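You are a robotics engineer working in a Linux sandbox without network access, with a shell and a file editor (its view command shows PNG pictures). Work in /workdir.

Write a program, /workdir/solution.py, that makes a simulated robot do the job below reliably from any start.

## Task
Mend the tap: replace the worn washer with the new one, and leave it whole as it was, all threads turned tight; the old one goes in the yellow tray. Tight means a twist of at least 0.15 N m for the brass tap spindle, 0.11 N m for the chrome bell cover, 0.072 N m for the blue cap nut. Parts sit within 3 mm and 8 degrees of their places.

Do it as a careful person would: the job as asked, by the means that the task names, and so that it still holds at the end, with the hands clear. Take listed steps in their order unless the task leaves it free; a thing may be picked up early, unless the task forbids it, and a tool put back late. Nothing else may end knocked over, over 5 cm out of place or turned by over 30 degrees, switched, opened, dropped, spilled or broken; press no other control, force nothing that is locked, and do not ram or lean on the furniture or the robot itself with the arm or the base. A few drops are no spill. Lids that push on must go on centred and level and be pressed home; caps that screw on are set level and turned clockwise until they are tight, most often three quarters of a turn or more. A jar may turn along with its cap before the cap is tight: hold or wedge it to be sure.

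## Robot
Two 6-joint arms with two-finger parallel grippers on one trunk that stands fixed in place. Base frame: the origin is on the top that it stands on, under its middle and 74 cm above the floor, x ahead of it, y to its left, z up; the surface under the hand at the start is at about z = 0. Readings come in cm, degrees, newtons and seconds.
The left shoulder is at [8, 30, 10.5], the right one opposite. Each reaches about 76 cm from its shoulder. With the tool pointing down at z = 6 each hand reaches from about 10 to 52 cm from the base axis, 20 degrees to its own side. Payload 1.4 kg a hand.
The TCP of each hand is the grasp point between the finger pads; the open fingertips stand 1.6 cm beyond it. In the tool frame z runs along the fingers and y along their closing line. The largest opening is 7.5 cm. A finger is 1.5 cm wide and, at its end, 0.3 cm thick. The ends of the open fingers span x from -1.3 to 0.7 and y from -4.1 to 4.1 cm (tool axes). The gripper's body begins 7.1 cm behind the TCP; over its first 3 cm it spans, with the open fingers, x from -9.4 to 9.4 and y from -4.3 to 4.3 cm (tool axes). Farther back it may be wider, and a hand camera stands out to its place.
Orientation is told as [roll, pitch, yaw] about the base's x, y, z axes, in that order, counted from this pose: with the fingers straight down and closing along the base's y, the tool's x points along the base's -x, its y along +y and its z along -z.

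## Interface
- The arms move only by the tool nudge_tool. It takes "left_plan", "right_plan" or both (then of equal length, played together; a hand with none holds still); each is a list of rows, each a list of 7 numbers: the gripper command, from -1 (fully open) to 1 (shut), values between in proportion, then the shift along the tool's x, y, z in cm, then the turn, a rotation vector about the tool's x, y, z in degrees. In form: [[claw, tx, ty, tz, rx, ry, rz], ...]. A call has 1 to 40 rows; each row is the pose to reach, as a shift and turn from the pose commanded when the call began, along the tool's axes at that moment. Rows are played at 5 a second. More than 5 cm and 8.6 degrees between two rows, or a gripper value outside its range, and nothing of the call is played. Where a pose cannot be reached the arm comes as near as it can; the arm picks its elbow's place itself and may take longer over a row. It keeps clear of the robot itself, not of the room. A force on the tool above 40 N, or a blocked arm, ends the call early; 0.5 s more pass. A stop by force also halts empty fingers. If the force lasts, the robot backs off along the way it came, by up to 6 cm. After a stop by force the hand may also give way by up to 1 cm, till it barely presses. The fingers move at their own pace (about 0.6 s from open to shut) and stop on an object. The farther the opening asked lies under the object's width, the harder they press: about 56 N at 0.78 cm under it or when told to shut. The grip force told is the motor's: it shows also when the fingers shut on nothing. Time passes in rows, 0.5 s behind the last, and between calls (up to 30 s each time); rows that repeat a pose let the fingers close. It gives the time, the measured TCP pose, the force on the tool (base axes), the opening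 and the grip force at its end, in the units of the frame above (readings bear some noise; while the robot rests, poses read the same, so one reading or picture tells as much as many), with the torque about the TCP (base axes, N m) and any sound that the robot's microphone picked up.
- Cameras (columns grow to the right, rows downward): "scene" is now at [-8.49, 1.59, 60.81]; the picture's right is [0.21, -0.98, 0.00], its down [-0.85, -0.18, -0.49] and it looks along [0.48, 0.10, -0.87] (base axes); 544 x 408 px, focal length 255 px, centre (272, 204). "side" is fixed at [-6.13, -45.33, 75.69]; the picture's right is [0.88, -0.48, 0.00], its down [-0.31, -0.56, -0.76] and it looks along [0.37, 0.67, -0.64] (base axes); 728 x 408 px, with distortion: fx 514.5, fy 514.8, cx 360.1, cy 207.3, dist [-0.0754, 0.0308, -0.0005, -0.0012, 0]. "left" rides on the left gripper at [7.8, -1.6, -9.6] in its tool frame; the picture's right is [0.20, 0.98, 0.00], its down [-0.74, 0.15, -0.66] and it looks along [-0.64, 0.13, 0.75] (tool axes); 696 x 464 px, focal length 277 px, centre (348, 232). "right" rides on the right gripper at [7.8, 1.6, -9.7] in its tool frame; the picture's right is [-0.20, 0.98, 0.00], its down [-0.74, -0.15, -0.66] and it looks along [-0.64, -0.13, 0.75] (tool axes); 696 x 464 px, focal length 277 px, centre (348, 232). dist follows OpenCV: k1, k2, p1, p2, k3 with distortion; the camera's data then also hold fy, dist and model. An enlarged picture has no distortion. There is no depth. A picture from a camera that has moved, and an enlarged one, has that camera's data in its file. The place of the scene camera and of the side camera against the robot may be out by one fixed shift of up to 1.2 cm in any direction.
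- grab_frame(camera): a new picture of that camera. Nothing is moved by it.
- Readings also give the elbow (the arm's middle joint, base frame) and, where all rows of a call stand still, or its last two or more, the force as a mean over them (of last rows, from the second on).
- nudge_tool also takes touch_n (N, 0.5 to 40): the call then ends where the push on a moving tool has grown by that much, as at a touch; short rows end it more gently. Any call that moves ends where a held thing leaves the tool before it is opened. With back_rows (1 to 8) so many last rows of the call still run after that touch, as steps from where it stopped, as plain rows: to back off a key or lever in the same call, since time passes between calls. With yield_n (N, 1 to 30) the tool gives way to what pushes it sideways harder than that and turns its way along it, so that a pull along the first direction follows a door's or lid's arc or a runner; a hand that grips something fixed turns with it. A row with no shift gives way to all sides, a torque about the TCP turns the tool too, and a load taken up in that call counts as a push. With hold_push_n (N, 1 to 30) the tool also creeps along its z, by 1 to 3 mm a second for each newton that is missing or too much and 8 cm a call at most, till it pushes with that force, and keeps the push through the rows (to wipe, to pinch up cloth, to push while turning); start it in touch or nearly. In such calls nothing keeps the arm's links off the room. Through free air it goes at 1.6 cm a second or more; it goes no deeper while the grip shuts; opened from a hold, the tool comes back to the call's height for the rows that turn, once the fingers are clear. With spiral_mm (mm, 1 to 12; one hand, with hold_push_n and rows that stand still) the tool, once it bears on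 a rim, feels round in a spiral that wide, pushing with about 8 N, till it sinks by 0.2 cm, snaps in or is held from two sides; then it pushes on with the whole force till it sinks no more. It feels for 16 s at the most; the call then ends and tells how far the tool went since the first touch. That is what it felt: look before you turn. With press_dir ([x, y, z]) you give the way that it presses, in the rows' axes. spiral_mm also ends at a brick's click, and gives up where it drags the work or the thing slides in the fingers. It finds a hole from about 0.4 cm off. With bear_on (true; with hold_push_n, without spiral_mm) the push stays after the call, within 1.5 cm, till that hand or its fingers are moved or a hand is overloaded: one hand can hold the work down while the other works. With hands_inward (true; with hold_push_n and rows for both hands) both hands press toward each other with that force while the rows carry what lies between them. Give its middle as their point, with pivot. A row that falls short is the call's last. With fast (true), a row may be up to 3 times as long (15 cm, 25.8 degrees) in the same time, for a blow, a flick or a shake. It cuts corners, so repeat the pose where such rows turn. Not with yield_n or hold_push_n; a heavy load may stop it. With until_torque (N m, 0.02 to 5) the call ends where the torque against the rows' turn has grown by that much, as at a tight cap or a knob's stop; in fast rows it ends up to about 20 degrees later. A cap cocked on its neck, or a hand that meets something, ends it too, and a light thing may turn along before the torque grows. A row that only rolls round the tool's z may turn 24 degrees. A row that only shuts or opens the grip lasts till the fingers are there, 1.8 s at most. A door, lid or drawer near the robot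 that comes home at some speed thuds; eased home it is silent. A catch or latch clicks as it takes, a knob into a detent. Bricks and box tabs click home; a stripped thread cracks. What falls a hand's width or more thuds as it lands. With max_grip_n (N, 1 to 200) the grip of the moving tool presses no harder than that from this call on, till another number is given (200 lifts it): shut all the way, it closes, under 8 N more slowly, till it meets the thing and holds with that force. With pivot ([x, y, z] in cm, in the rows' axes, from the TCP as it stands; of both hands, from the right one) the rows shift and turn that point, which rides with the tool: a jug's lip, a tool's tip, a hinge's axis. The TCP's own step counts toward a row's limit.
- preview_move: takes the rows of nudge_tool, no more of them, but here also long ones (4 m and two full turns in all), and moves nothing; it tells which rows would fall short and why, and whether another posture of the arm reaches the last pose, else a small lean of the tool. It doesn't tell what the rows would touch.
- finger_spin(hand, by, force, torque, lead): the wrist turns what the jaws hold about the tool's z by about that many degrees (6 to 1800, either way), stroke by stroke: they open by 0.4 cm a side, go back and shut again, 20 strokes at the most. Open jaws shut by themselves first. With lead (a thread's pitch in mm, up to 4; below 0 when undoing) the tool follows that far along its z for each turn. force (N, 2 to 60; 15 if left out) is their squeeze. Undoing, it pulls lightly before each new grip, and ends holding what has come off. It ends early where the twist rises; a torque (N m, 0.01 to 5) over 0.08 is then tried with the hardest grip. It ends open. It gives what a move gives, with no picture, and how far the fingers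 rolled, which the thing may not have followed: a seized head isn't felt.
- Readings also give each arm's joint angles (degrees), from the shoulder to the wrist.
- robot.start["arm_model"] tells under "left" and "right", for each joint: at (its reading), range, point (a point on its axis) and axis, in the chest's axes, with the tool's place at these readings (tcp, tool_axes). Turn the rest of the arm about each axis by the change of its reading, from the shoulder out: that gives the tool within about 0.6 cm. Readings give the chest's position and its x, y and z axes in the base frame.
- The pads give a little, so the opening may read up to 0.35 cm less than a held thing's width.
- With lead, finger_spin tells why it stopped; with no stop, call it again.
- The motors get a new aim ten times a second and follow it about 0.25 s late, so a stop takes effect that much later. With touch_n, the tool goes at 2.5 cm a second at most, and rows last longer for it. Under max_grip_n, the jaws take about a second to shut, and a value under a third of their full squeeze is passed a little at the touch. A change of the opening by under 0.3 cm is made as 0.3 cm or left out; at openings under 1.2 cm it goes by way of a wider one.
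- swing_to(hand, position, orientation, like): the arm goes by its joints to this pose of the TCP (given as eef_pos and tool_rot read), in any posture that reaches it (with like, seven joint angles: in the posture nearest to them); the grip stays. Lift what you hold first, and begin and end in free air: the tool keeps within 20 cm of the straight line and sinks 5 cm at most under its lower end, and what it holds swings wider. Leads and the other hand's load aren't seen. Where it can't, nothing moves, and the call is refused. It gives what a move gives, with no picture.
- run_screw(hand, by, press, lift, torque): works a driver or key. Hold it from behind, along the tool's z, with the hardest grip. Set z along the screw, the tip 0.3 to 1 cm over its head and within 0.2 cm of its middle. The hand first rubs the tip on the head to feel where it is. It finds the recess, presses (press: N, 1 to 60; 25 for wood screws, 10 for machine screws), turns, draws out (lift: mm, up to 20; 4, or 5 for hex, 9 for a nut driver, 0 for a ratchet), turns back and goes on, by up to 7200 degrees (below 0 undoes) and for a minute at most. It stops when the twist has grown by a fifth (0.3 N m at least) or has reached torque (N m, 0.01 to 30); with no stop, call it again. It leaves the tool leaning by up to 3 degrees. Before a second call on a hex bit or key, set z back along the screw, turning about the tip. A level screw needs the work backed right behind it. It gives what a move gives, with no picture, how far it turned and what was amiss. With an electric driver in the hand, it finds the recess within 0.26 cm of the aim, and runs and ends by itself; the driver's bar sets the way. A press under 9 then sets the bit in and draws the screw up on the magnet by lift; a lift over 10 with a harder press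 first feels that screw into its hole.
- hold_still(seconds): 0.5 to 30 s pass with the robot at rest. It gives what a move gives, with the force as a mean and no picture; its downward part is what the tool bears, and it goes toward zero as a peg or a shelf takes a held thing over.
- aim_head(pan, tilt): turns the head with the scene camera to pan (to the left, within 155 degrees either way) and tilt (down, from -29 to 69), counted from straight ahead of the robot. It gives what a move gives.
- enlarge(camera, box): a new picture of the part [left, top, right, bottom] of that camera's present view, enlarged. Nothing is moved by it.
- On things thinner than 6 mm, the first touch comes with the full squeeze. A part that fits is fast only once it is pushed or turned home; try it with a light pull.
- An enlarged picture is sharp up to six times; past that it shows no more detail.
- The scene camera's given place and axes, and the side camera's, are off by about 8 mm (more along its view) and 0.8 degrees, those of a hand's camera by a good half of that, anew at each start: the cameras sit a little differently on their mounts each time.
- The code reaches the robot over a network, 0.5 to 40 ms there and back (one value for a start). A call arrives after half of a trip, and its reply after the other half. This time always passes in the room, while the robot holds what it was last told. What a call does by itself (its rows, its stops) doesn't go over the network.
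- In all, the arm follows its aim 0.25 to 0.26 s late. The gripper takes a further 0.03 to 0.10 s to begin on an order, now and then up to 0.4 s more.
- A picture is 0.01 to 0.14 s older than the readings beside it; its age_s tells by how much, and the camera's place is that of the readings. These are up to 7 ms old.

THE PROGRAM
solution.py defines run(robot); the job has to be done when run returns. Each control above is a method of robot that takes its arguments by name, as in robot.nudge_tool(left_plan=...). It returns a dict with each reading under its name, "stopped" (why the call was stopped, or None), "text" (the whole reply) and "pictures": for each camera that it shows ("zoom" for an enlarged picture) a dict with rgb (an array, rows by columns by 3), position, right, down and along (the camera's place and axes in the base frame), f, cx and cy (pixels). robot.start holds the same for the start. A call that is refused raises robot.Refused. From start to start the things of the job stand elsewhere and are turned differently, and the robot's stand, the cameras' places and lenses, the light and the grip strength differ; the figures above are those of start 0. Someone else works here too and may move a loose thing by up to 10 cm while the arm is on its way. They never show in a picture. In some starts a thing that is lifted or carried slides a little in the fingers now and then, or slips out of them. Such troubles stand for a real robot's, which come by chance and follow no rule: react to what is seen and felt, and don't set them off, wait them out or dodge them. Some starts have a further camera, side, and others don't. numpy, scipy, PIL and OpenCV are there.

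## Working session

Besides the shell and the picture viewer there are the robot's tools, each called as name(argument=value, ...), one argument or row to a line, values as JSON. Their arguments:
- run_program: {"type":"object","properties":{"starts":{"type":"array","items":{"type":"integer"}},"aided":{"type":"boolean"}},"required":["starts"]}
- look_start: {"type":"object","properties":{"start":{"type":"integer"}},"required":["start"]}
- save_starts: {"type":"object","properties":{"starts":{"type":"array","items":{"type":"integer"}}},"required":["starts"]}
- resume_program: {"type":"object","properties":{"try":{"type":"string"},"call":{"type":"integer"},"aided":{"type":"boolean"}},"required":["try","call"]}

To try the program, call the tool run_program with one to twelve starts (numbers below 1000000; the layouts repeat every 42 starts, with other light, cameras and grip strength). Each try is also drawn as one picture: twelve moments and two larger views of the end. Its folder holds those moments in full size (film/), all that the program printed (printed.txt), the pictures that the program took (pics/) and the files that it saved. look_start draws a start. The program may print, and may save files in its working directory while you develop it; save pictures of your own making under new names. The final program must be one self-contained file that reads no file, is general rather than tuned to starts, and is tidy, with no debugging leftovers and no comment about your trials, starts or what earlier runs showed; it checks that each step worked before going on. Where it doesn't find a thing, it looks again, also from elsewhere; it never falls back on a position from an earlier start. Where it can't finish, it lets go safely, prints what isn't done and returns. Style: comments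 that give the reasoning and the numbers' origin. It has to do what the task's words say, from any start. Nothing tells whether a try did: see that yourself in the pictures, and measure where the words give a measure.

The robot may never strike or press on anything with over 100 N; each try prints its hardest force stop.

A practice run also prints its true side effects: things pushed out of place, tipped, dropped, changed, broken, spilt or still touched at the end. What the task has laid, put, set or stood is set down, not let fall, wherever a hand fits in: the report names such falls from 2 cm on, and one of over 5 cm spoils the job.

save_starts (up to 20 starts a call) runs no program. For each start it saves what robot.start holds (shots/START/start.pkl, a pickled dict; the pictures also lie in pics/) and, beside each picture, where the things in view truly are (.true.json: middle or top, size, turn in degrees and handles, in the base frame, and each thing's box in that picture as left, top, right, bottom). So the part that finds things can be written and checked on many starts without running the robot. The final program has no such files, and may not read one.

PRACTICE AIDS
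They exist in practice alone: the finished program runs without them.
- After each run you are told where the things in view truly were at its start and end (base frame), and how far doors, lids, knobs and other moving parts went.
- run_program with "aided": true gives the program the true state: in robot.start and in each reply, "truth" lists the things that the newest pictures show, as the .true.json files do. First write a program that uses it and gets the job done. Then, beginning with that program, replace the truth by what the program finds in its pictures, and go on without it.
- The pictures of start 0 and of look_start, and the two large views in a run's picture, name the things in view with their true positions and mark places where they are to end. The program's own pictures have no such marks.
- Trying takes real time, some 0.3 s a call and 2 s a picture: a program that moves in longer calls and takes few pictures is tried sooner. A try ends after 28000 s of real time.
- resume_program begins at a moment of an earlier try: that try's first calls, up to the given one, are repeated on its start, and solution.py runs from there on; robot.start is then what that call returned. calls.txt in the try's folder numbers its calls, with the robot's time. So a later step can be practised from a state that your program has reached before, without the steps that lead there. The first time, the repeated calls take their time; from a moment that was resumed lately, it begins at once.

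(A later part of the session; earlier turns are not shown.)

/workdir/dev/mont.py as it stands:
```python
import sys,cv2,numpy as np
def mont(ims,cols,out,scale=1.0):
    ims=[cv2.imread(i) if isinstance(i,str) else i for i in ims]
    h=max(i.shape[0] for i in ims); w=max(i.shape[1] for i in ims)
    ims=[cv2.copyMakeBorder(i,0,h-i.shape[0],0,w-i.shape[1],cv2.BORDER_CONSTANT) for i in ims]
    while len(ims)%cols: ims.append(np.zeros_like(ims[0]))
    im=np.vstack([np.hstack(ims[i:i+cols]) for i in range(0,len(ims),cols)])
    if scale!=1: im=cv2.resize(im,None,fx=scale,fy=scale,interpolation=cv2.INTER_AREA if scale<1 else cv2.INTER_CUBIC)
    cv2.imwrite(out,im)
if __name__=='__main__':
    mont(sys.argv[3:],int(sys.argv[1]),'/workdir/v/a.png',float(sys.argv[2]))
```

```bash
cd /workdir && sed -n 1,300p src/f_job.py
```

```text
# --------------------------------------------------------------------------------------------- job

SWING = 60  # strokes go from this far on one side of the arm's plane to as far on the other
# Offsets tried in turn where a part catches: along the hand camera's view, where it is least sure, and
# across it. A fit takes in about 0.1 either way.
PECKS = [(0, 0), (-0.13, 0), (0.13, 0), (-0.26, 0), (0.26, 0), (-0.1, 0.12), (-0.1, -0.12), (0.1, 0.12), (0.1, -0.12),
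         (-0.4, 0), (0.4, 0)]


class Job(World):
    """The handling. Each step goes on from whatever is known, so it can be tried again after a mishap."""

    def steps(self):
        off = [self.cap, self.handle, self.bell, self.spindle]
        return ([('look the things over', self.prepare, ())]
                + [(f'take off the {p.name}', self.put_aside, (p,)) for p in off]
                + [('put the worn washer in the yellow tray', self.discard, (self.worn,))]
                + [(f'fit the {p.name}', self.fit, (p,)) for p in [self.new] + off[::-1]]
                + [('take the hand away', self.withdraw, ())])

    def persist(self, step, arguments):
        mishap = None
        for _ in range(8):
            try:
                if mishap:
                    self.recover(mishap)
                return step(*arguments)
            except (Mishap, self.robot.Refused) as error:
                mishap = error
                print(f'Trying again: {mishap}.')
                mark(self, 'mishap', error)  #D
        raise GiveUp(mishap)

    def recover(self, mishap):
        """Gets the hand into free air, with its part if that is still in the fingers and comes along."""
        arm = self.arm
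        self.failed.append(self.goal)
        if self.held and not (self.grips() and self.follows_pull()):
            self.held.lose(self.carried()[:3, 3])
            self.held = None
        if not self.held:
            arm.grip(max(arm.opening, min(arm.width() + 1.5, 7.5)))
        try:
            self.travel(raised(arm.aim(), max(17 - apply(arm.aim(), PAD)[2], 0)))
        finally:
            arm.trim()
        if isinstance(mishap, TapMoved):
            self.find_tap()

    def prepare(self):
        if self.tap is None:
            self.find_tap()
            self.find_leaflet()
            # The right hand isn't needed, and may stand near the yellow tray: 14 cm to the right it is clear.
            self.robot.nudge_tool(right_plan=[[-1, k, -3.5 * k, 0, 0, 0, 0] for k in (1, 2, 3, 4)])
        self.survey()
        self.align_scene()
        self.find_tray()
        self.find(self.new)
        check(self, self.new)  #D

    def withdraw(self):
        arm = self.arm
        self.travel(hand_at(arm.base + 26 * heading(20) + 19 * Z, 20, 10), 7.5)

    # Gripping and setting down.

    def grips(self):
        return abs(self.arm.width() - self.span) < min(0.5, self.span / 2)

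    def slant(self):
        """The lean that the fingers have when the held part is upright."""
        return np.degrees(np.arctan2(-self.hold[0, 2], -self.hold[2, 2]))

    def carrying(self, place, yaw):
        """The hand's pose, with that yaw, that has the held part upright at place."""
        T = inverse(self.hold)
        return upright(place, yaw - yaw_of(T)) @ T

    def lean_for(self, part):
        """The least lean at which the wrist can do all that the part needs on the tap, with 2 degrees to spare."""
        bearing, low, high = self.arm.bearing(self.axis(0)), part.seat + part.grip, self.top(part) + 1.3 + part.grip
        needs = [(self.axis(z), bearing + turn) for z, turn in ((low + 1.3, -64), (low + 1.3, 64), (high, -46), (high, 46))]
        if part is self.worn:
            needs.append((self.tray_spot() + (part.grip + 1) * Z, self.arm.bearing(self.tray_spot())))
        for lean in range(10, 38, 2):
            if self.arm.reaches(*(hand_at(point, yaw, lean) for point, yaw in needs)):
                break
        return lean + 2

    def shut(self, part, width=None):
        """Grips the part. One that lies may be met at any of its widths."""
        self.arm.grip(0.0, max_grip_n=25)
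        self.span = self.arm.width()
        note('closed', part.name, self.span)  #D
        if self.span < 0.3 or abs(self.span - (width or self.span)) > 0.5:
            raise Mishap(f'the fingers missed the {part.name}')

    def grasp(self, part, tool, opening, pose):
        """Comes down round the part from where the hand is, and grips it. Gives its pose in the hand."""
        arm, self.goal = self.arm, tool
        above = arm.reachable(raised(tool, apply(arm.aim(), PAD)[2] - apply(tool, PAD)[2]))
        arm.move(above, raised(tool, 0.8), step=2.5, opening=opening)
        arm.settle(tool, step=1.0)
        hold = inverse(arm.pose()) @ pose
        self.shut(part, None if lies(pose) else part.width)
        # The fingers draw it to their middle, and its axis in line with the pads.
        axis = hold[:3, 2]
        nip = apply(hold, apply(inverse(hold), PAD) * Z)
        return frame(nip * [1, 0, 1], rot(np.degrees(np.cross(axis, axis * [1, 0, 1])))) @ frame(-nip) @ hold

    def take(self, part):
        """Gets the part into the hand from wherever it is."""
        if part.on_tap is None and part.pose is None:
            self.seek(part)
        if part.on_tap is None:
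            self.pick_up(part)
        else:
            self.take_off(part)
        if not self.grips():
            raise Mishap(f'the {part.name} has slipped')

    def fetch(self, part):
        """Takes the part till it is held as the tap needs it. After a mishap it may have shifted, so it starts afresh."""
        for _ in range(5):
            if self.held:
                self.put_down()
            self.take(part)
            if abs(self.slant()) < 50:
                self.see_held()
                check(self, part)  #D
                if self.holds_well():
                    return
        raise Mishap(f'the {part.name} does not sit well in the fingers')

    def holds_well(self):
        part = self.held
        off = apply(inverse(self.hold), PAD) - part.grip * Z
        note('hold', off, self.slant(), self.lean_for(part))  #D
        return np.linalg.norm(off) < 0.7 and -4 < self.slant() - self.lean_for(part) < 14

    def seek(self, part):
        """Finds a lost part. If it was lost at the tap, it may be on there: in place, or loose and askew."""
        if part.near is not None and np.linalg.norm((part.near - self.axis(0))[:2]) < 11:
            self.go_over_tap(part)
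            T = self.see_on_tap(part, [part.seat, *part.ledges] + [part.mouth] * bool(part.pitch), askew=True)
            if T is not None and tilt_of(T) < 4 and np.hypot(*T[:2, 3]) < 0.3 and T[2, 3] < max(part.seat, part.mouth) + 0.3:
                part.on_tap = upright(T[2, 3] * Z, yaw_of(T))
            elif T is not None:
                part.pose = self.tap @ T
        if part.on_tap is None and part.pose is None:
            self.find(part)

    def go_over_tap(self, part):
        bearing = self.arm.bearing(self.axis(0))
        height = max(self.top(), part.seat + part.shape.height, 10.2) + 1.8
        self.travel(hand_at(self.axis(height) - 2 * heading(bearing), bearing, self.lean_for(part)), part.opening)

    def take_off(self, part):
        arm = self.arm
        self.go_over_tap(part)
        T = self.see_on_tap(part, [part.on_tap[2, 3]])
        if T is None:
            part.lose(self.axis(0))
            raise Mishap(f'the {part.name} is not seen on the tap')
        part.on_tap = upright(T[2, 3] * Z, yaw_of(T))
        bearing, lean, pose = arm.bearing(self.axis(0)), self.lean_for(part), self.tap @ part.on_tap
        yaw = part.grip_yaw(pose, bearing - SWING + part.period / 2 if part.pitch else bearing)
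        hold = self.grasp(part, hand_at(apply(pose, part.grip * Z), yaw, lean), part.opening, pose)
        if part.pitch:
            hold = self.unscrew(part, lean)
        part.on_tap, self.held, self.hold = None, part, hold
        arm.rise(self.top() + 0.8 - self.foot(), 1.5)
        arm.move(turned(arm.aim(), self.axis(0), wrap(bearing - yaw_of(arm.aim()))))

    def failed_before(self, tool):
        return any(np.linalg.norm(gap(tool, T) / [4, 4, 40, 12, 12, 12]) < 1 for T in self.failed)

    def ways(self, part):
        """(pad's place, yaw, lean, sweep) for gripping a loose part, the best first.

        Close to a wall there is no room for a finger. It then comes down on the wall, with the hand off to
        the other side by sweep, and sweeps the part's thickest place toward the hand's middle as it shuts.
        """
        pose, slope = part.pose, slope_of(part.pose)
        centre = apply(pose, (part.waist if lies(pose) and part.waist else part.grip) * Z)
        if not lies(pose):  # from a far lean, one that is on its head can be laid over
            leans = (34, -34, 15) if inverted(pose) else (self.lean_for(part), -15, 38, -38)
            return [(centre, part.grip_yaw(pose, self.arm.bearing(centre) + turn), lean, 0)
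                    for lean in leans for turn in (0, 30, -30, 60, -60, 90, -90)]
        belly, sweep = apply(pose, part.shape.belly), min(1.2, (7.5 - part.opening) / 2)
        # The fingers turn it into line if they come a little askew.
        return ([(centre, slope + end + turn, lean, 0)
                 for turn in (0, 18, -18) for lean in (10, -10, 25, -25, 38, -38) for end in (0, 180)]
                + [(belly + sweep * heading(slope + side), slope + end, lean, sweep)
                   for side in (90, -90) for lean in (10, -10, 25, -25) for end in (0, 180)])

    def approach(self, part):
        """The hand's pose and opening for gripping a loose part: the way with the most room, or another after a miss."""
        choices = []
        for point, yaw, lean, sweep in self.ways(part):
            tool, opening = hand_at(point, yaw, lean), part.opening + 2 * sweep
            if self.arm.reaches(tool, raised(tool, 3)):
                width = part.width if sweep else opening
                room = min(1.5, *(self.clearance(raised(tool, up), opening if up else width, part) for up in (0, 2, 4)))
                misses = sum(np.linalg.norm((apply(T, PAD) - point)[:2]) < 0.7 for T in self.failed)
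                doubts = 2 * self.over_plate(tool, width) + self.failed_before(tool) + 0.4 * misses + 0.5 * bool(sweep)
                choices += [(room - doubts, tool, opening)] * bool(room > 0)
        if not choices:
            raise GiveUp(f'the {part.name} is out of reach')
        note('approach', max(choices, key=lambda choice: choice[0])[::2], len(choices))  #D
        return max(choices, key=lambda choice: choice[0])[1:]

    def pick_up(self, part):
        """Looks from just above the part, again if it was far off, and takes it."""
        tool, opening = self.approach(part)
        for _ in range(3):
            above = apply(part.pose, part.shape.cloud)[:, 2].max() + 2.5 - apply(tool, PAD)[2]
            self.travel(frame(above * Z - heading(yaw_of(tool))) @ tool, opening)
            off, before = self.see_loose(part), tool
            tool, opening = self.approach(part)
            if off < 1.2 and np.linalg.norm(gap(tool, before)[3:]) < 20:
                break
        self.hold = self.grasp(part, tool, opening, part.pose)
        self.held, part.pose, part.misses = part, None, ()
        self.arm.rise(3, 1.5)

    def land(self, tool):
        """Lowers the hand to that pose, and on till the ground bears the part; then takes the push off.

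        The joints' friction holds the hand up to 0.6 cm above its aim; 0.9 cm is the ground, pressed with some 5 N.
        """
        arm = self.arm
        arm.move(raised(tool, 0.8), step=2.0)
        arm.trim()
        for _ in range(8):
            arm.move(raised(arm.aim(), -0.55), step=0.3)
            if gap(arm.pose(), arm.aim())[2] > 0.9:
                note('landed', gap(arm.pose(), tool), gap(arm.pose(), arm.aim()))  #D
                if gap(arm.pose(), tool)[2] < 1.3:
                    return arm.move(raised(arm.pose(), -0.1))
                break
        raise Mishap(f'the {self.held.name} does not come to rest on the ground')

    def release(self, pose):
        """Leaves the held part at that pose, and draws the fingers off it."""
        arm, part = self.arm, self.held
        arm.grip(part.opening)
        self.held, part.pose = None, pose
        arm.rise(pose[2, 3] + part.shape.height + 2.0 - apply(arm.pose(), PAD)[2], 2.0)

    def resting(self, place, yaw, lean):
        """The hand's pose, with the pads over place, in which the held part touches the ground there."""
        tool = hand_at(place, yaw, lean)
        return raised(tool, place[2] - apply(tool @ self.hold, self.held.shape.cloud)[:, 2].min())

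    def standing(self, place, yaw):
        """The same with the part upright, or as nearly as the hand's body allows; the part then rights itself.

        At the table the fingers can lean by 36 degrees, and by 5 more for each cm of height.
        """
        most = 36 + 5 * apply(inverse(self.hold), PAD)[2]
        return self.resting(place, yaw, np.clip(self.slant(), -most, most))

    def site(self, poses):
        """A free place and a yaw at which the hand has room for poses(place, yaw), and to come back."""
        arm, part = self.arm, self.held
        turns = [side * turn for turn in (0, 60, 118, 30, 90, 104, 75, 130) for side in (1, -1)][1:]
        for k, places in enumerate(self.free_spots()):
            room = max(1.8 - 0.25 * k, 0.9)  # less and less is asked for
            for turn in turns:  # fingers that lean backward need the far ones
                for place in places:
                    yaw = arm.bearing(place) + turn
                    if all(not self.failed_before(T) and self.clearance(T, part.opening + 1, part) > room
                           and arm.reaches(T, raised(T, 3)) for T in poses(place, yaw)):
                        note('site', part.name, place, turn, k)  #D
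                        return place, yaw
        raise GiveUp(f'there is no room for the {part.name}')

    def set_down(self, place, yaw):
        part = self.held
        self.travel(raised(self.standing(place, yaw), 1.5))
        self.see_held()
        self.land(self.standing(place, yaw))
        note('stood', tilt_of(self.carried()), self.slant())  #D
        self.release(part.settled(self.carried()))
        if abs(self.slant()) < 40:  # else the hand camera looks past it
            self.see_loose(part)
        check(self, part)  #D

    def lean_grip(self):
        """Lays a part that is held on its side down, and grips it again with the fingers leaning toward its foot.

        Swung over to lean as far the other way, the hand then has it upright.
        """
        arm, part, side = self.arm, self.held, -np.sign(self.slant())

        def poses(place, yaw):
            laid = self.resting(place, yaw, np.clip(side * part.tilts[0] + self.slant(), -40, 40))
            return laid, hand_at(apply(laid, PAD) + 0.15 * Z, yaw, side * 40)
```

```bash
cd /workdir && sed -n 300,560p src/f_job.py; cat src/z_debug.py
```

```text
            return laid, hand_at(apply(laid, PAD) + 0.15 * Z, yaw, side * 40)
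        laid, leaning = poses(*self.site(poses))
        self.travel(raised(laid, 1.5))
        self.land(laid)
        pose, pad = part.settled(self.carried()), apply(arm.pose(), PAD)
        arm.grip(self.span + 0.7)  # the fingers stay round it, so that it can't roll away
        arm.move(*[frame(pad + 0.15 * Z - T[:3, :3] @ PAD, T[:3, :3]) for T in between(laid, leaning, 9, 7)])
        self.hold = inverse(arm.pose()) @ pose
        self.shut(part)
        arm.rise(3, 1.5)

    def put_down(self):
        """Stands the held part on the table."""
        for _ in range(2):
            if self.held.tilts and abs(self.slant()) > 64:
                self.lean_grip()
        self.set_down(*self.site(lambda place, yaw: [self.standing(place, yaw)]))

    def put_aside(self, part):
        if not self.held:
            self.take(part)
        self.put_down()

    def tray_spot(self):
        """1.5 cm to the arm's side of the yellow tray's middle, on its floor."""
        return self.tray[:3, 3] + 0.4 * Z - 1.5 * heading(self.arm.bearing(self.tray[:3, 3]))

    def discard(self, part):
        """Sets the part down in the yellow tray; one that has fallen in there is set down anew."""
        self.fetch(part)
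        bearing = self.arm.bearing(self.tray_spot())
        self.travel(self.carrying(self.tray_spot() + 7 * Z - 4 * heading(bearing), bearing))
        found = find_oblongs(self.look(), 'yellow', TRAY, self.tray[:3, 3], 16)
        note('tray', [(s, T[:3, 3] - self.tray[:3, 3]) for s, T in found])  #D
        if not found or found[0][0] < 0.4:
            self.find_tray()
            raise Mishap('the yellow tray is not where it was')
        self.tray = found[0][1]
        self.set_down(self.tray_spot(), bearing)
        if np.any(np.abs(apply(inverse(self.tray), part.pose[:3, 3])[:2]) > np.divide(TRAY, 2) - 1):
            raise Mishap(f'the {part.name} is not in the yellow tray')

    # Threads. The gripped part counts as on the tap, and its pose there follows the strokes.

    def swing(self):
        return wrap(yaw_of(self.arm.aim()) - self.arm.bearing(self.axis(0)))

    def arc(self, start, by, rise, step):
        n = max(1, int(np.ceil(abs(by) / step - 0.2)))
        return [raised(turned(start, self.axis(0), by * k / n), rise * k / n) for k in range(1, n + 1)]

    def turn(self, part, by, step, **options):
        """Turns the gripped part along its thread; above 0 undoes. Tells whether the torque stopped it."""
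        arm, before = self.arm, self.swing()
        rows = self.arc(arm.aim(), by, part.pitch * by / 360, step)
        stopped = arm.play(rows + rows[-1:], 0.0, fast=step > 8, **options)
        by = self.swing() - before
        part.on_tap = upright(part.pitch * by / 360 * Z, by) @ part.on_tap
        if not self.grips():
            raise Mishap(f'the fingers came off the {part.name}')
        return stopped

    def regrip(self, part, way, lean):
        """Lets go, and grips again as many of the hexagon's flats farther that way as the wrist allows."""
        arm = self.arm
        start = hand_at(self.axis(part.on_tap[2, 3] + part.grip), yaw_of(arm.aim()), lean)
        rows = [arm.aim()] * 2 + self.arc(start, way * 60 * ((SWING + 3 - way * self.swing()) // 60), 0, 20)
        arm.play(rows + rows[-1:] * 3, [part.opening - 0.4] * (len(rows) + 1) + [0.0] * 2, fast=True)

    def follows_pull(self):
        """Of a pull by 0.9 cm the arm's give swallows up to half. A part on its thread follows by 0.1 cm at most."""
        arm, aim = self.arm, self.arm.aim()
        went = arm.rise(0.9)
        if 0.15 < went < 0.4:
            went += arm.rise(0.9)
        note('pull', went)  #D
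        if went < 0.4:
            arm.move(aim)
        return went >= 0.4

    def unscrew(self, part, lean):
        """Strokes till the part comes away; gives its pose in the hand."""
        arm = self.arm
        while part.on_tap[2, 3] < part.mouth + 0.4:
            hold = inverse(arm.pose()) @ self.tap @ part.on_tap
            # It is pulled before the fingers let go, from a turn before the thread's end, and 0.05 for the view.
            if part.on_tap[2, 3] > part.mouth - part.pitch - 0.05 and self.follows_pull():
                note('off', part.name, part.on_tap[2, 3])  #D
                return hold
            if self.swing() > SWING / 2:
                self.regrip(part, -1, lean)
            self.turn(part, SWING - self.swing(), 20)
        raise Mishap(f'the {part.name} does not come off')

    def start_thread(self, part):
        """Presses the part on its thread with some 3 N and turns clockwise, till it holds against a pull."""
        arm = self.arm
        for k, aside in enumerate(PECKS):
            if k or not part.ledges:
                self.align(part.mouth + 0.55, aside)
            arm.move(raised(arm.aim(), part.mouth - 0.45 - self.foot()), step=0.3)
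            low = self.foot()  #D
            rows = self.arc(arm.aim(), -SWING - self.swing(), 0, 8)
            arm.play(rows + rows[-1:], until_torque=0.4)
            pose = inverse(self.tap) @ self.carried()
            note('TRY', 'thread', part.name, aside, low, self.foot())  #D
            if not self.follows_pull():
                self.held, part.on_tap = None, upright((part.mouth - part.pitch / 4) * Z, yaw_of(pose))
                return
        raise Mishap(f'the {part.name} does not take its thread')

    def screw_down(self, part):
        """Fast strokes, slow ones for the last turn or so, and short steps once the torque grows."""
        arm, lean, idle = self.arm, self.lean_for(part), []
        while part.on_tap[2, 3] > part.seat - 0.3:
            self.regrip(part, 1, lean)
            far = part.on_tap[2, 3] > part.seat + 1.1 * part.pitch
            stopped = self.turn(part, -SWING - self.swing(), 20 if far else 7, until_torque=0.5 if far else part.tight + 0.08)
            note('stroke', part.name, part.on_tap[2, 3], stopped, arm.twist(), arm.width(), gap(arm.pose(), arm.aim()))  #D
            if not stopped:
                idle.append(arm.twist())
            elif self.tighten(part, lean, np.median(idle or [0.1])):
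                return
        raise Mishap(f'the {part.name} does not get tight')

    def tighten(self, part, lean, idle):
        """The arm twists back after a stop, so the end is made in steps of 4 degrees (0.04 N m), let go under load.

        The reading has a noise of 0.04 N m, on top of the joints' friction: hence 80 % more than is asked, twice.
        """
        arm, goal = self.arm, idle + 1.8 * part.tight + 0.04
        arm.grip(0.0, max_grip_n=45)  # with 25 N the fingers would ride over the hexagon's corners
        for _ in range(16):
            if self.swing() < -SWING:
                self.regrip(part, 1, lean)
            self.turn(part, -4, 4)
            note('snug', part.name, self.swing(), arm.twist(), goal, arm.width())  #D
            if arm.twist() > goal:
                arm.grip(0.0)
                if arm.twist() > goal - 0.03:
                    return True
        return False

    # Putting parts on.

    def align(self, height, aside):
        """Brings the held part's underside onto the tap's axis at that height, by sight."""
        arm, part = self.arm, self.held
        bearing = arm.bearing(self.axis(0))

        def goal():
            # The handle has to meet the square. The spindle is tight 3 degrees past a whole number of turns: set on
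            # square to the tap, it leaves the handle standing as it did. The others get 100 degrees to take their thread.
            yaw = bearing + {self.spindle: SWING - 45, self.bell: SWING - 20, self.cap: SWING - 20}.get(part, 0)
            if part.period:
                wanted = yaw_of(self.tap) + (self.square if part is self.handle else 3)
                yaw += wrap(wanted - yaw_of(self.carrying(0 * Z, yaw) @ self.hold), 90)
            return self.carrying(self.axis(height) + rot(yaw * Z) @ [*aside, 0], yaw)
        for _ in range(2):
            arm.settle(goal())
            self.see_held(self.see_tap(height + 0.5))
            miss = (goal() @ self.hold - self.carried())[:2, 3]
            note('align', part.name, height, miss)  #D
            if np.linalg.norm(miss) < 0.05:
                return
        arm.settle(goal())

    def feel_past(self, ledge, aligned):
        """Lowers the held part past a ledge with some 4 N. Where it catches, scrubs, then tries a little aside."""
        arm, part = self.arm, self.held
        for aside in PECKS:
            if not aligned:
                self.align(ledge + 0.35, aside)
            arm.move(raised(arm.aim(), ledge - 0.55 - self.foot()), step=0.3)
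            note('TRY', part.name, ledge, aside, self.foot())  #D
            if self.foot() > ledge - 0.25:
                # The arm's give and the friction swallow about 0.25 cm of these strokes.
                aim, t = arm.aim(), np.radians(np.linspace(0, 360, 31))
                steps = np.c_[0.45 * np.sin(3 * t), 0.25 * np.sin(t), 0 * t] @ rot(yaw_of(aim) * Z).T
                arm.play([frame(step) @ aim for step in steps])
                note('TRY scrubbed', self.foot())  #D
            if self.foot() < ledge - 0.25:
                return
            aligned = False
            arm.rise(0.4)
        raise Mishap(f'the {part.name} does not go on')

    def fit(self, part):
        arm = self.arm
        self.fetch(part)
        bearing, above = arm.bearing(self.axis(0)), self.top() + 1.2
        self.travel(self.carrying(self.axis(above), bearing))
        views = self.see_tap(above - 0.5)
        self.see_held(views)
        if part is self.handle:
            self.see_square(views[0])
        arm.move(arm.reachable(self.carrying(self.axis(above), bearing)))
        for k, ledge in enumerate(part.ledges):
            self.feel_past(ledge, k > 0)
        if part.pitch:
            self.start_thread(part)
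            self.screw_down(part)
        else:
            arm.move(raised(arm.aim(), part.seat - 0.4 - self.foot()), step=0.3)
            note('seated', self.foot())  #D
            if self.foot() > part.seat + 0.5:
                raise Mishap(f'the {part.name} does not reach its seat')
            self.held, part.on_tap = None, upright(part.seat * Z, yaw_of(inverse(self.tap) @ self.carried()))
        arm.grip(part.opening)
        self.go_over_tap(part)
        T = self.see_on_tap(part, [part.seat])
        if T is None or abs(T[2, 3] - part.seat) > 0.25:
            raise Mishap(f'the {part.name} is not on its seat')
        part.on_tap = upright(part.seat * Z, yaw_of(T))
        check(self, part)  #D

    def let_go(self):
        """After a failure: lays down what the hand holds, and takes the hand away."""
        self.recover(None)
        if self.held:
            lean = self.slant() if abs(self.slant()) < 40 else 0
            tool = self.resting(*self.site(lambda place, yaw: [self.resting(place, yaw, lean)]), lean)
            self.travel(raised(tool, 1.5))
            self.land(tool)
            self.release(self.carried())
        self.withdraw()


def run(robot):
    job = Job(robot)
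    steps = job.steps()
    job, steps = debug_start(job, steps)  #D
    while steps:
        name, step, arguments = steps[0]
        try:
            mark(job, name)  #D
            job.persist(step, arguments)
        except GiveUp as reason:
            print(f'Giving up: {reason}. Not done: {"; ".join(name for name, _, _ in steps)}.')
            note('GAVE UP', reason)  #D
            break
        steps.pop(0)
    else:
        note('DONE')  #D
        print('The tap is mended.')
        return
    try:
        job.persist(job.let_go, ())
    except GiveUp as reason:
        print(f'The hand could not be taken clear: {reason}.')


import pickle, io, time, traceback
np.set_printoptions(precision=2, suppress=True, linewidth=220)
LOG, MARKS, NOW, COUNT, TRUTH, AXIS = [], [], [None], [0], {}, [None]
_FILE = open('out.txt', 'w')
SHAPES = dict(CAP_RIMS=CAP_RIMS, HOLDER=HOLDER, CAP=CAP, HANDLE=HANDLE, BELL=BELL, SPINDLE=SPINDLE, SQUARE=SQUARE, NEW=NEW, WORN=WORN, F0=FINGERS[0], F1=FINGERS[1], PALM=PALM, ROOTS=ROOTS, LINK=LINK, LEAFLET=LEAFLET)
NAMES = {id(s): n for n, s in SHAPES.items()}
LONG = {'cap nut': 'blue cap nut', 'handle': 'chrome cross handle', 'bell cover': 'chrome bell cover', 'spindle': 'brass tap spindle', 'worn washer': 'worn washer', 'new washer': 'new washer'}
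def now(): return NOW[0].arm.reply['time_s'] if NOW[0] else 0.0
def note(*a):
    line = ' '.join(str(x) for x in [f"{now():6.1f}", *[round(float(x), 2) if isinstance(x, (float, np.floating)) else x for x in a]])
    _FILE.write(line.replace('\n', ' ') + '\n'); _FILE.flush()
_MOVES = open('moves.txt', 'w')
def trace(arm, order, n):
    r = arm.reply; tail = r['text'][r['text'].find('left_elbow'):].split(']', 1)[-1].replace('\n', ' ')
    if 'short' in r['text']: note('SHORT', tail[:400])
    T = arm.pose()
    _MOVES.write(f"{r['time_s']} n{n} pad {apply(T, PAD)} yaw {yaw_of(T):.0f} gap {gap(arm.read(), order)} F {r['left_contact_force']} w {arm.width()} q {r['left_joint angles']} {tail[:300]}\n"); _MOVES.flush()
def named(group): return [(NAMES[id(s)], T) for s, T in group]
def log(tag, guess, views, part=None):
    note(tag, part.name if part else '', 'q', guess.quality, guess.x)
    LOG.append(dict(tag=tag, part=part.name if part else '', t=now(), views=[dict(n=v.picture.get('number'), pose=v.pose, gains=v.gains, screens=named(v.screens)) for v in views],
                    group=named(guess.group), first=guess.first, about=guess.about, sigma=guess.sigma, others=named(guess.others), x=guess.x, q=guess.quality))
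def log_view(tag, v, part, near, others, what):
    note(tag, part.name, v.camera, what)
    LOG.append(dict(tag=tag, part=part.name, t=now(), views=[dict(n=v.picture.get('number'), pose=v.pose, gains=v.gains, screens=named(v.screens))], near=near, others=named(others)))
def log_map(tag, rgb, a, b):
    im = np.clip(rgb, 0, 255).astype(np.uint8)[:, :, ::-1].copy(); im2 = im.copy(); im2[a == 0] //= 3; im2[b] = (0, 255, 0)
    cv2.imwrite(f'map_{tag}_{now():.0f}.png', np.hstack([im, im2]))
class Counted:
    def __init__(self, robot): self.r = robot; self.start = robot.start; self.Refused = robot.Refused; learn(robot.start)
    def __getattr__(self, name):
        def call(**k):
            reply = getattr(self.r, name)(**k); learn(reply)
            if name in ('grab_frame', 'enlarge'):
                for p in reply['pictures'].values(): p['number'] = COUNT[0]; COUNT[0] += 1
            if name == 'nudge_tool':
                if reply['stopped']: note('STOP', reply['stopped'][:120])
                for word in ('thud', 'crack', 'click'):
                    if word in reply['text']: note('SOUND', word, reply['time_s'])
            return reply
        return call
def learn(r):
    for t in r.get('truth', []): TRUTH[t['name']] = t
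    if AXIS[0] is None and 'blue cap nut' in TRUTH: AXIS[0] = apply(inverse(true_holder()), [*TRUTH['blue cap nut']['centre'][:2], 0])
def true_holder():
    t = TRUTH['tap in its holder']; return upright([*t['centre'][:2], 0], t['yaw'])
def check(job, part):
    t = TRUTH.get(LONG[part.name])
    if t is None or AXIS[0] is None: return
    mine = job.carried() if job.held is part else (part.pose if part.pose is not None else job.tap @ part.on_tap)
    rel = rot([0, 0, yaw_of(job.tap) - job.arm.bearing(mine[:3, 3])])
    a = rel @ apply(inverse(job.tap) @ mine, part.shape.middle); b = rel @ (apply(inverse(true_holder()), t['centre']) - AXIS[0])
    note('   CHECK', part.name, 'err', a - b, 'true', b, 'tilt', tilt_of(mine), t['tilt'], 'at', t['centre'], 'yaw', wrap(yaw_of(mine) - yaw_of(job.tap)), wrap(t['yaw'] - yaw_of(true_holder())))
class Pack(pickle.Pickler):
    def persistent_id(self, o): return NAMES.get(id(o)) if isinstance(o, Shape) else ('robot' if isinstance(o, Counted) else ('class:' + o.__name__ if isinstance(o, type) and o.__name__ in ('Job', 'Arm', 'Chain', 'Part', 'Mishap', 'TapMoved') else None))
    def reducer_override(self, o):
        if type(o).__name__ in ('Job', 'Arm', 'Chain', 'Part'):
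            return object.__new__, (type(o),), {k: v for k, v in vars(o).items() if k != 'reply'}
        return NotImplemented
STEP = [0]
def mark(job, name, error=None):
    if error is None: STEP[0] = [n for n, _, _ in job.steps()].index(name)
    note('MARK', len(MARKS), name, error or '')
    b = io.BytesIO(); Pack(b).dump((job, error))
    MARKS.append(dict(name=name, t=now(), step=STEP[0], state=b.getvalue(), axis=AXIS[0]))
    dump()
def dump(): pickle.dump(dict(log=LOG, marks=MARKS), open('log.pkl', 'wb'))
SAVED = None
_Job_init = Job.__init__
def _init(self, robot):
    if SAVED is None: _Job_init(self, robot)
    else: self.robot = robot
Job.__init__ = _init
_steps = Job.steps
Job.steps = lambda self: _steps(self) if hasattr(self, 'arm') else []
def debug_start(job, steps):
    if SAVED is not None:
        robot = job.robot
        u = pickle.Unpickler(io.BytesIO(SAVED['state']))
        u.persistent_load = lambda k: robot if k == 'robot' else globals()[k[6:]] if k.startswith('class:') else SHAPES[k]
        job, error = u.load(); job.arm.reply = robot.start; AXIS[0] = SAVED['axis']; NOW[0] = job
        steps = job.steps()[SAVED['step']:]
        if error is not None:
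            name, step, arguments = steps[0]; first = [error]
            def again(*a):
                if first: job.recover(first.pop())
                return step(*a)
            steps[0] = (name, again, arguments)
    NOW[0] = job
    return job, plan(job, steps)
def plan(job, steps): return steps
_run = run
def run(robot):
    t0 = time.process_time()
    try: _run(Counted(robot))
    except Exception:
        note('CRASH', traceback.format_exc()); print(traceback.format_exc()[-1500:])
    finally: note('cpu', time.process_time() - t0); dump()
```

```bash
cd /workdir && cat dev/st.py dev/ed.py dev/x4.py dev/build.py dev/sum.py; ls runs | tail -20; cp -r src /tmp/src_042
```

```text
"""state of a job at a mark"""
from lib import *
import io
def state(run,k):
    run=glob.glob(f'{D}/runs/{run}')[0]
    m=pickle.load(open(run+'/log.pkl','rb'))['marks'][k]
    u=pickle.Unpickler(io.BytesIO(m['state']))
    u.persistent_load=lambda k: None if k=='robot' else globals()[k[6:]] if k.startswith('class:') else SHAPES[k]
    job,err=u.load()
    job.arm.reply={'left_joint angles':[0,25,0,72,83,90,0],'left_grip_width':4.0}
    return job
def sub(f,a,b):
    f='/workdir/src/'+f
    s=open(f).read(); assert s.count(a)==1,(f,a[:60],s.count(a)); open(f,'w').write(s.replace(a,b))
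def block(f,start,end,new):
    """replace from `start` up to (not including) `end`"""
    f='/workdir/src/'+f
    s=open(f).read(); assert s.count(start)==1,(f,start,s.count(start)); i=s.index(start); j=s.index(end,i+1) if end else len(s)
    open(f,'w').write(s[:i]+new+s[j:])

# stress: every part is dropped several times round the tap
import random
ROUNDS = 2
DONE = set()
def stress(self, part, k):
    self.fetch(part)
    if (part.name, k) not in DONE:
        DONE.add((part.name, k))
        arm = self.arm
        rnd = random.Random(int(abs(arm.read()[0, 3]) * 1000))
        bearing = arm.bearing(self.axis(0))
        place = self.axis(self.top() + 2.0) + rnd.uniform(0.5, 10) * heading(bearing + 180 + rnd.uniform(-110, 110))
        self.travel(self.carrying(place, bearing))
        drift = frame(rnd.uniform(0, 1.5) * heading(rnd.uniform(0, 360)))
        arm.play([arm.reachable(T) for T in (drift @ arm.aim(), drift @ drift @ arm.aim())], part.width + 1.5)
        note('DROPPED', part.name, self.carried()[:3, 3])
        raise Mishap('injected drop')
    self.put_down()
_steps0 = Job.steps
def steps(self):
    out = []
    for name, step, arguments in _steps0(self):
        if name == 'fit the new washer':
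            out += [(f'stress new washer {k}', lambda p, k: stress(self, p, k), (self.new, k)) for k in range(ROUNDS)]
            break
        out.append((name, step, arguments))
        if name.startswith('take off'):
            out += [(f'stress {arguments[0].name} {k}', lambda p, k: stress(self, p, k), (arguments[0], k)) for k in range(ROUNDS)]
    return out
Job.steps = steps
_find = World.find
def find(self, part):
    try: _find(self, part)
    finally:
        t = TRUTH.get(LONG[part.name]); note('   TRUE', part.name, t and (t['centre'], t['tilt'], t['yaw']))
    check(self, part)
World.find = find
"""build.py final | [extra.py] [RUN MARK]"""
import sys,glob,pickle,re,os
D=os.path.dirname(os.path.abspath(__file__))+'/..'
def source(final=False):
    files=sorted(glob.glob(D+'/src/[a-y]_*.py'))
    s='\n\n\n'.join(open(f).read().strip('\n') for f in files)+'\n'
    if final: return ''.join(l for l in s.splitlines(True) if not l.rstrip().endswith('#D'))
    return s
if __name__=='__main__':
    a=sys.argv[1:]
    if a==['final']: out=source(True)
    else:
        out=source()+open(D+'/src/z_debug.py').read()
        if a and a[0].endswith('.py'): out+=open(a.pop(0)).read()
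        if a:
            run=glob.glob(f'{D}/runs/{a[0]}')[0]
            m=pickle.load(open(run+'/log.pkl','rb'))['marks'][int(a[1])]
            out+='SAVED=pickle.loads('+repr(pickle.dumps(m))+')\n'
            calls=[l.split() for l in open(run+'/calls.txt') if l[0].isdigit()]
            print(m['name'],m['t'],'resume at',[c for c in calls if abs(float(c[1])-m['t'])<0.06 and c[3]=='nudge_tool'])
    compile(out,'solution.py','exec'); open(D+'/solution.py','w').write(out); print(len(out.splitlines()),'lines')
"""sum.py RUNGLOB : short account of runs"""
import sys,glob,re
for run in sorted(glob.glob('/workdir/runs/'+sys.argv[1])):
    try: L=open(run+'/out.txt').read().splitlines()
    except OSError: continue
    print('==',run.split('/')[-1],L[-1])
    for l in L:
        if re.search(r'mishap|GAVE|CRASH|SOUND|SHORT|DONE'+('|'+sys.argv[2] if len(sys.argv)>2 else ''),l) or ('STOP' in l and 'torque' not in l): print('  ',l[:190])
037_start70
038_start55
038_start58
038_start72
038_start73
038_start74
038_start75
038_start77
038_start78
039_start72
040_start72
041_start72
042_start79
042_start80
042_start81
042_start82
042_start83
042_start84
042_start86
042_start88
```

```bash
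cd /workdir && for s in 80 81 83 84; do echo == $s; grep -E "MARK|STOP|approach|DROP|GAVE|CHECK" runs/042_start$s/out.txt | cut -c1-190 | tail -14; done
```

```text
== 80
 226.2 MARK 5 mishap the hand did not get to its place
 229.7 approach (np.float64(-0.415462412432472), 6.0) 18
 229.7 STOP stopped in row 10 (left hand): the force on the tool passed its limit at 40 N (the readings are from after the stop); th
 232.9 MARK 6 mishap stopped in row 10 (left hand): the force on the tool passed its limit at 40 N (the readings are from after the stop); the commanded pose is now the measured one
 235.8 approach (np.float64(-0.43548174109654164), 6.0) 18
 235.8 STOP stopped in row 7 (left hand): the force on the tool passed its limit at 41 N (the readings are from after the stop); the
 238.7 MARK 7 mishap stopped in row 7 (left hand): the force on the tool passed its limit at 41 N (the readings are from after the stop); the commanded pose is now the measured one
 241.6 approach (np.float64(-1.3823110652612385), 6.0) 18
 245.1 MARK 8 mishap the hand did not get to its place
 248.6 approach (np.float64(-1.3823110652612385), 6.0) 18
 251.2 MARK 9 mishap the hand did not get to its place
 254.8 approach (np.float64(-1.3823110652612385), 6.0) 18
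 257.6 MARK 10 mishap the hand did not get to its place
 257.6 GAVE UP the hand did not get to its place
== 81
 282.6 approach (np.float64(0.8090167237020818), 3.6) 20
 292.9 MARK 7 mishap the cap nut is not where it was
 306.7    CHECK cap nut err [-0.12 -0.22  0.28] true [ 3.64 -9.15  0.9 ] tilt 0.01 0 at [27.4, -0.9, 0.9] yaw 114.49 65.0
 306.7 approach (np.float64(0.33927666937473144), 3.6) 20
 313.5 MARK 8 mishap the cap nut is not where it was
 325.5    CHECK cap nut err [-0.13 -0.27  0.48] true [ 3.83 -9.07  0.9 ] tilt 90.15 0 at [27.4, -0.9, 0.9] yaw 109.83 65.0
 325.5 approach (np.float64(0.19999999999999996), 6.0) 28
 336.2 approach (np.float64(0.07662613146693653), 3.6) 22
 344.1 approach (np.float64(0.24946141588104065), 3.6) 22
 351.9 MARK 9 mishap the fingers missed the cap nut
 355.2 approach (np.float64(-0.2393022977378093), 3.6) 22
 361.2 approach (np.float64(0.06694617770167777), 3.6) 22
 369.8 MARK 10 mishap the hand did not get to its place
 369.8 GAVE UP the hand did not get to its place
== 83
 647.8 MARK 11 mishap the hand did not get to its place
 651.0 approach (np.float64(-1.6676507922726975), 5.0) 21
 653.7 approach (np.float64(-1.6914181637822439), 5.0) 21
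 657.7 STOP stopped in row 2 (left hand): the arm was blocked (hand on something outside); the commanded pose is now the measured on
 659.2 MARK 12 mishap stopped in row 2 (left hand): the arm was blocked (hand on something outside); the commanded pose is now the measured one
 662.3 approach (np.float64(-2.091418163782244), 5.0) 21
 665.3 approach (np.float64(-2.104947566827253), 5.0) 21
 670.7 MARK 13 mishap the hand did not get to its place
 673.9 approach (np.float64(-2.104947566827253), 5.0) 21
 673.9 STOP stopped in row 7 (left hand): the force on the tool passed its limit at 40 N (the readings are from after the stop); the
 676.6 MARK 14 mishap stopped in row 7 (left hand): the force on the tool passed its limit at 40 N (the readings are from after the stop); the commanded pose is now the measured one
 679.4 approach (np.float64(-2.104947566827253), 5.0) 21
 682.2 MARK 15 mishap the hand did not get to its place
 682.2 GAVE UP the hand did not get to its place
== 84
 206.2 MARK 5 mishap the hand did not get to its place
 209.1 approach (np.float64(0.05177011796583119), 3.6) 21
 209.1 STOP stopped in row 34 (left hand): the force on the tool passed its limit at 45 N (the readings are from after the stop); th
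 217.2 MARK 6 mishap stopped in row 34 (left hand): the force on the tool passed its limit at 45 N (the readings are from after the stop); the commanded pose is now the measured one
 219.6 approach (np.float64(0.05068546078981011), 3.6) 21
 219.6 STOP stopped in row 9 (left hand): the force on the tool passed its limit at 43 N (the readings are from after the stop); the
 222.8 MARK 7 mishap stopped in row 9 (left hand): the force on the tool passed its limit at 43 N (the readings are from after the stop); the commanded pose is now the measured one
 225.2 approach (np.float64(0.0434138941839647), 3.6) 21
 234.2 MARK 8 mishap the hand did not get to its place
 237.1 approach (np.float64(0.03313125875656362), 3.6) 21
 245.4 MARK 9 mishap the hand did not get to its place
 248.3 approach (np.float64(0.0245463146661934), 3.6) 21
 251.4 MARK 10 mishap the hand did not get to its place
 251.4 GAVE UP the hand did not get to its place
```

```bash
cd /workdir && grep -E "MARK|STOP|approach|DROP|GAVE|CHECK|loose|rest|closed|tilt" runs/042_start81/out.txt | cut -c1-150 | sed -n 8,60p; python3 dev/lib.py 3 0.6 042_start81:loose:cap:225:370:1
```

```text
 165.1 tilt 0.08 -150.35
 165.1    CHECK cap nut err [-0.06  0.13 -0.06] true [ 2.82 13.9   0.9 ] tilt 0.08 0 at [39.7, 19.7, 0.9] yaw 130.5 59.0
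 165.1 MARK 2 stress cap nut 0 
 165.1 approach (np.float64(1.5), 3.6) 23
 170.5 loose cap nut q 0.83 [ 0.   -0.    0.    0.01  0.   -0.  ]
 170.5 rest cap nut q 0.79 [-0.04 -0.02 -0.    0.   -0.04 -2.32]
 170.5 tilt 0.04 -176.71
 170.5 approach (np.float64(1.5), 3.6) 23
 179.6 closed cap nut 2.0
 180.8    CHECK cap nut err [-0.1   0.01  0.04] true [ 2.69 14.06  3.5 ] tilt 0.83 1 at [39.6, 19.9, 3.5] yaw 130.19 59.0
 184.8 DROPPED cap nut [30.1   9.09 15.85]
 184.8 MARK 3 mishap injected drop
 189.1    CHECK cap nut err [ 0.02 -0.06 -0.14] true [  4.03 -10.11   0.9 ] tilt 0.02 0 at [26.6, -1.6, 0.9] yaw 114.5 42.0
 189.1 approach (np.float64(1.5), 3.6) 21
 194.5 loose cap nut q 0.67 [-0.    0.01 -0.03 -0.01  0.03 -0.  ]
 194.5 rest cap nut q 0.55 [-0.04 -0.    0.    0.01 -0.03 -1.16]
 194.5 tilt 0.03 -161.97
 194.5 approach (np.float64(1.5), 3.6) 21
 202.2 loose cap nut q 0.7 [-0.    0.   -0.02  0.01 -0.   -0.  ]
 202.2 rest cap nut q 0.65 [ 0.01  0.04 -0.01  0.   -0.01  0.15]
 202.2 tilt 0.01 -154.42
 202.2 approach (np.float64(1.4756516968139908), 3.6) 19
 208.9 loose cap nut q 0.83 [ 0.04 -0.03 -0.05  0.01  0.02 -0.  ]
 208.9 rest cap nut q 0.74 [-0.02  0.03 -0.02 -0.04  0.01  0.23]
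 208.9 tilt 0.04 71.53
 208.9 approach (np.float64(1.5), 3.6) 19
 216.6 closed cap nut 0.0
 216.6 MARK 4 mishap the fingers missed the cap nut
 219.9 approach (np.float64(1.1), 3.6) 19
 223.3 loose cap nut q 0.77 [-0.    0.    0.    0.01  0.04 -0.  ]
 223.3 rest cap nut q 0.73 [-0.05 -0.    0.   -0.01 -0.03  0.56]
 223.3 tilt 0.03 153.08
 223.3 approach (np.float64(1.1), 3.6) 19
 231.2 closed cap nut 0.0
 231.2 MARK 5 mishap the fingers missed the cap nut
 234.5 approach (np.float64(0.6646837228200402), 3.6) 19
 239.6 loose cap nut q 0.6 [-0.   -0.03  0.08 -0.01  0.01 -0.  ]
 239.6 rest cap nut q 0.51 [ 0.08  0.03  0.01 -0.01 -0.01  1.14]
 239.6 tilt 0.02 137.77
 239.6 approach (np.float64(0.7), 3.6) 22
 246.4 loose cap nut q 0.69 [-0.01 -0.02 -0.06  0.01  0.02  0.  ]
 246.4 rest cap nut q 0.61 [-0.02  0.02  0.05 -0.02 -0.01  0.39]
 246.4 tilt 0.03 117.16
 246.4 approach (np.float64(0.15992747036485355), 3.6) 20
 254.8 loose cap nut q 0.68 [-0.   -0.01 -0.02  0.01  0.02  0.  ]
 254.8 rest cap nut q 0.71 [-0.03 -0.03 -0.02  0.   -0.01  0.81]
 254.8 tilt 0.01 -176.37
 254.8 approach (np.float64(0.7), 3.6) 22
 265.1 closed cap nut 0.0
 265.1 MARK 6 mishap the fingers missed the cap nut
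 268.7 approach (np.float64(-0.07266744411628467), 3.6) 22
 273.4 loose cap nut q 0.74 [-0.01 -0.01 -0.02 -0.01  0.01 -0.  ]
 273.4 rest cap nut q 0.63 [-0.04 -0.01  0.02 -0.   -0.04  3.47]
12
```

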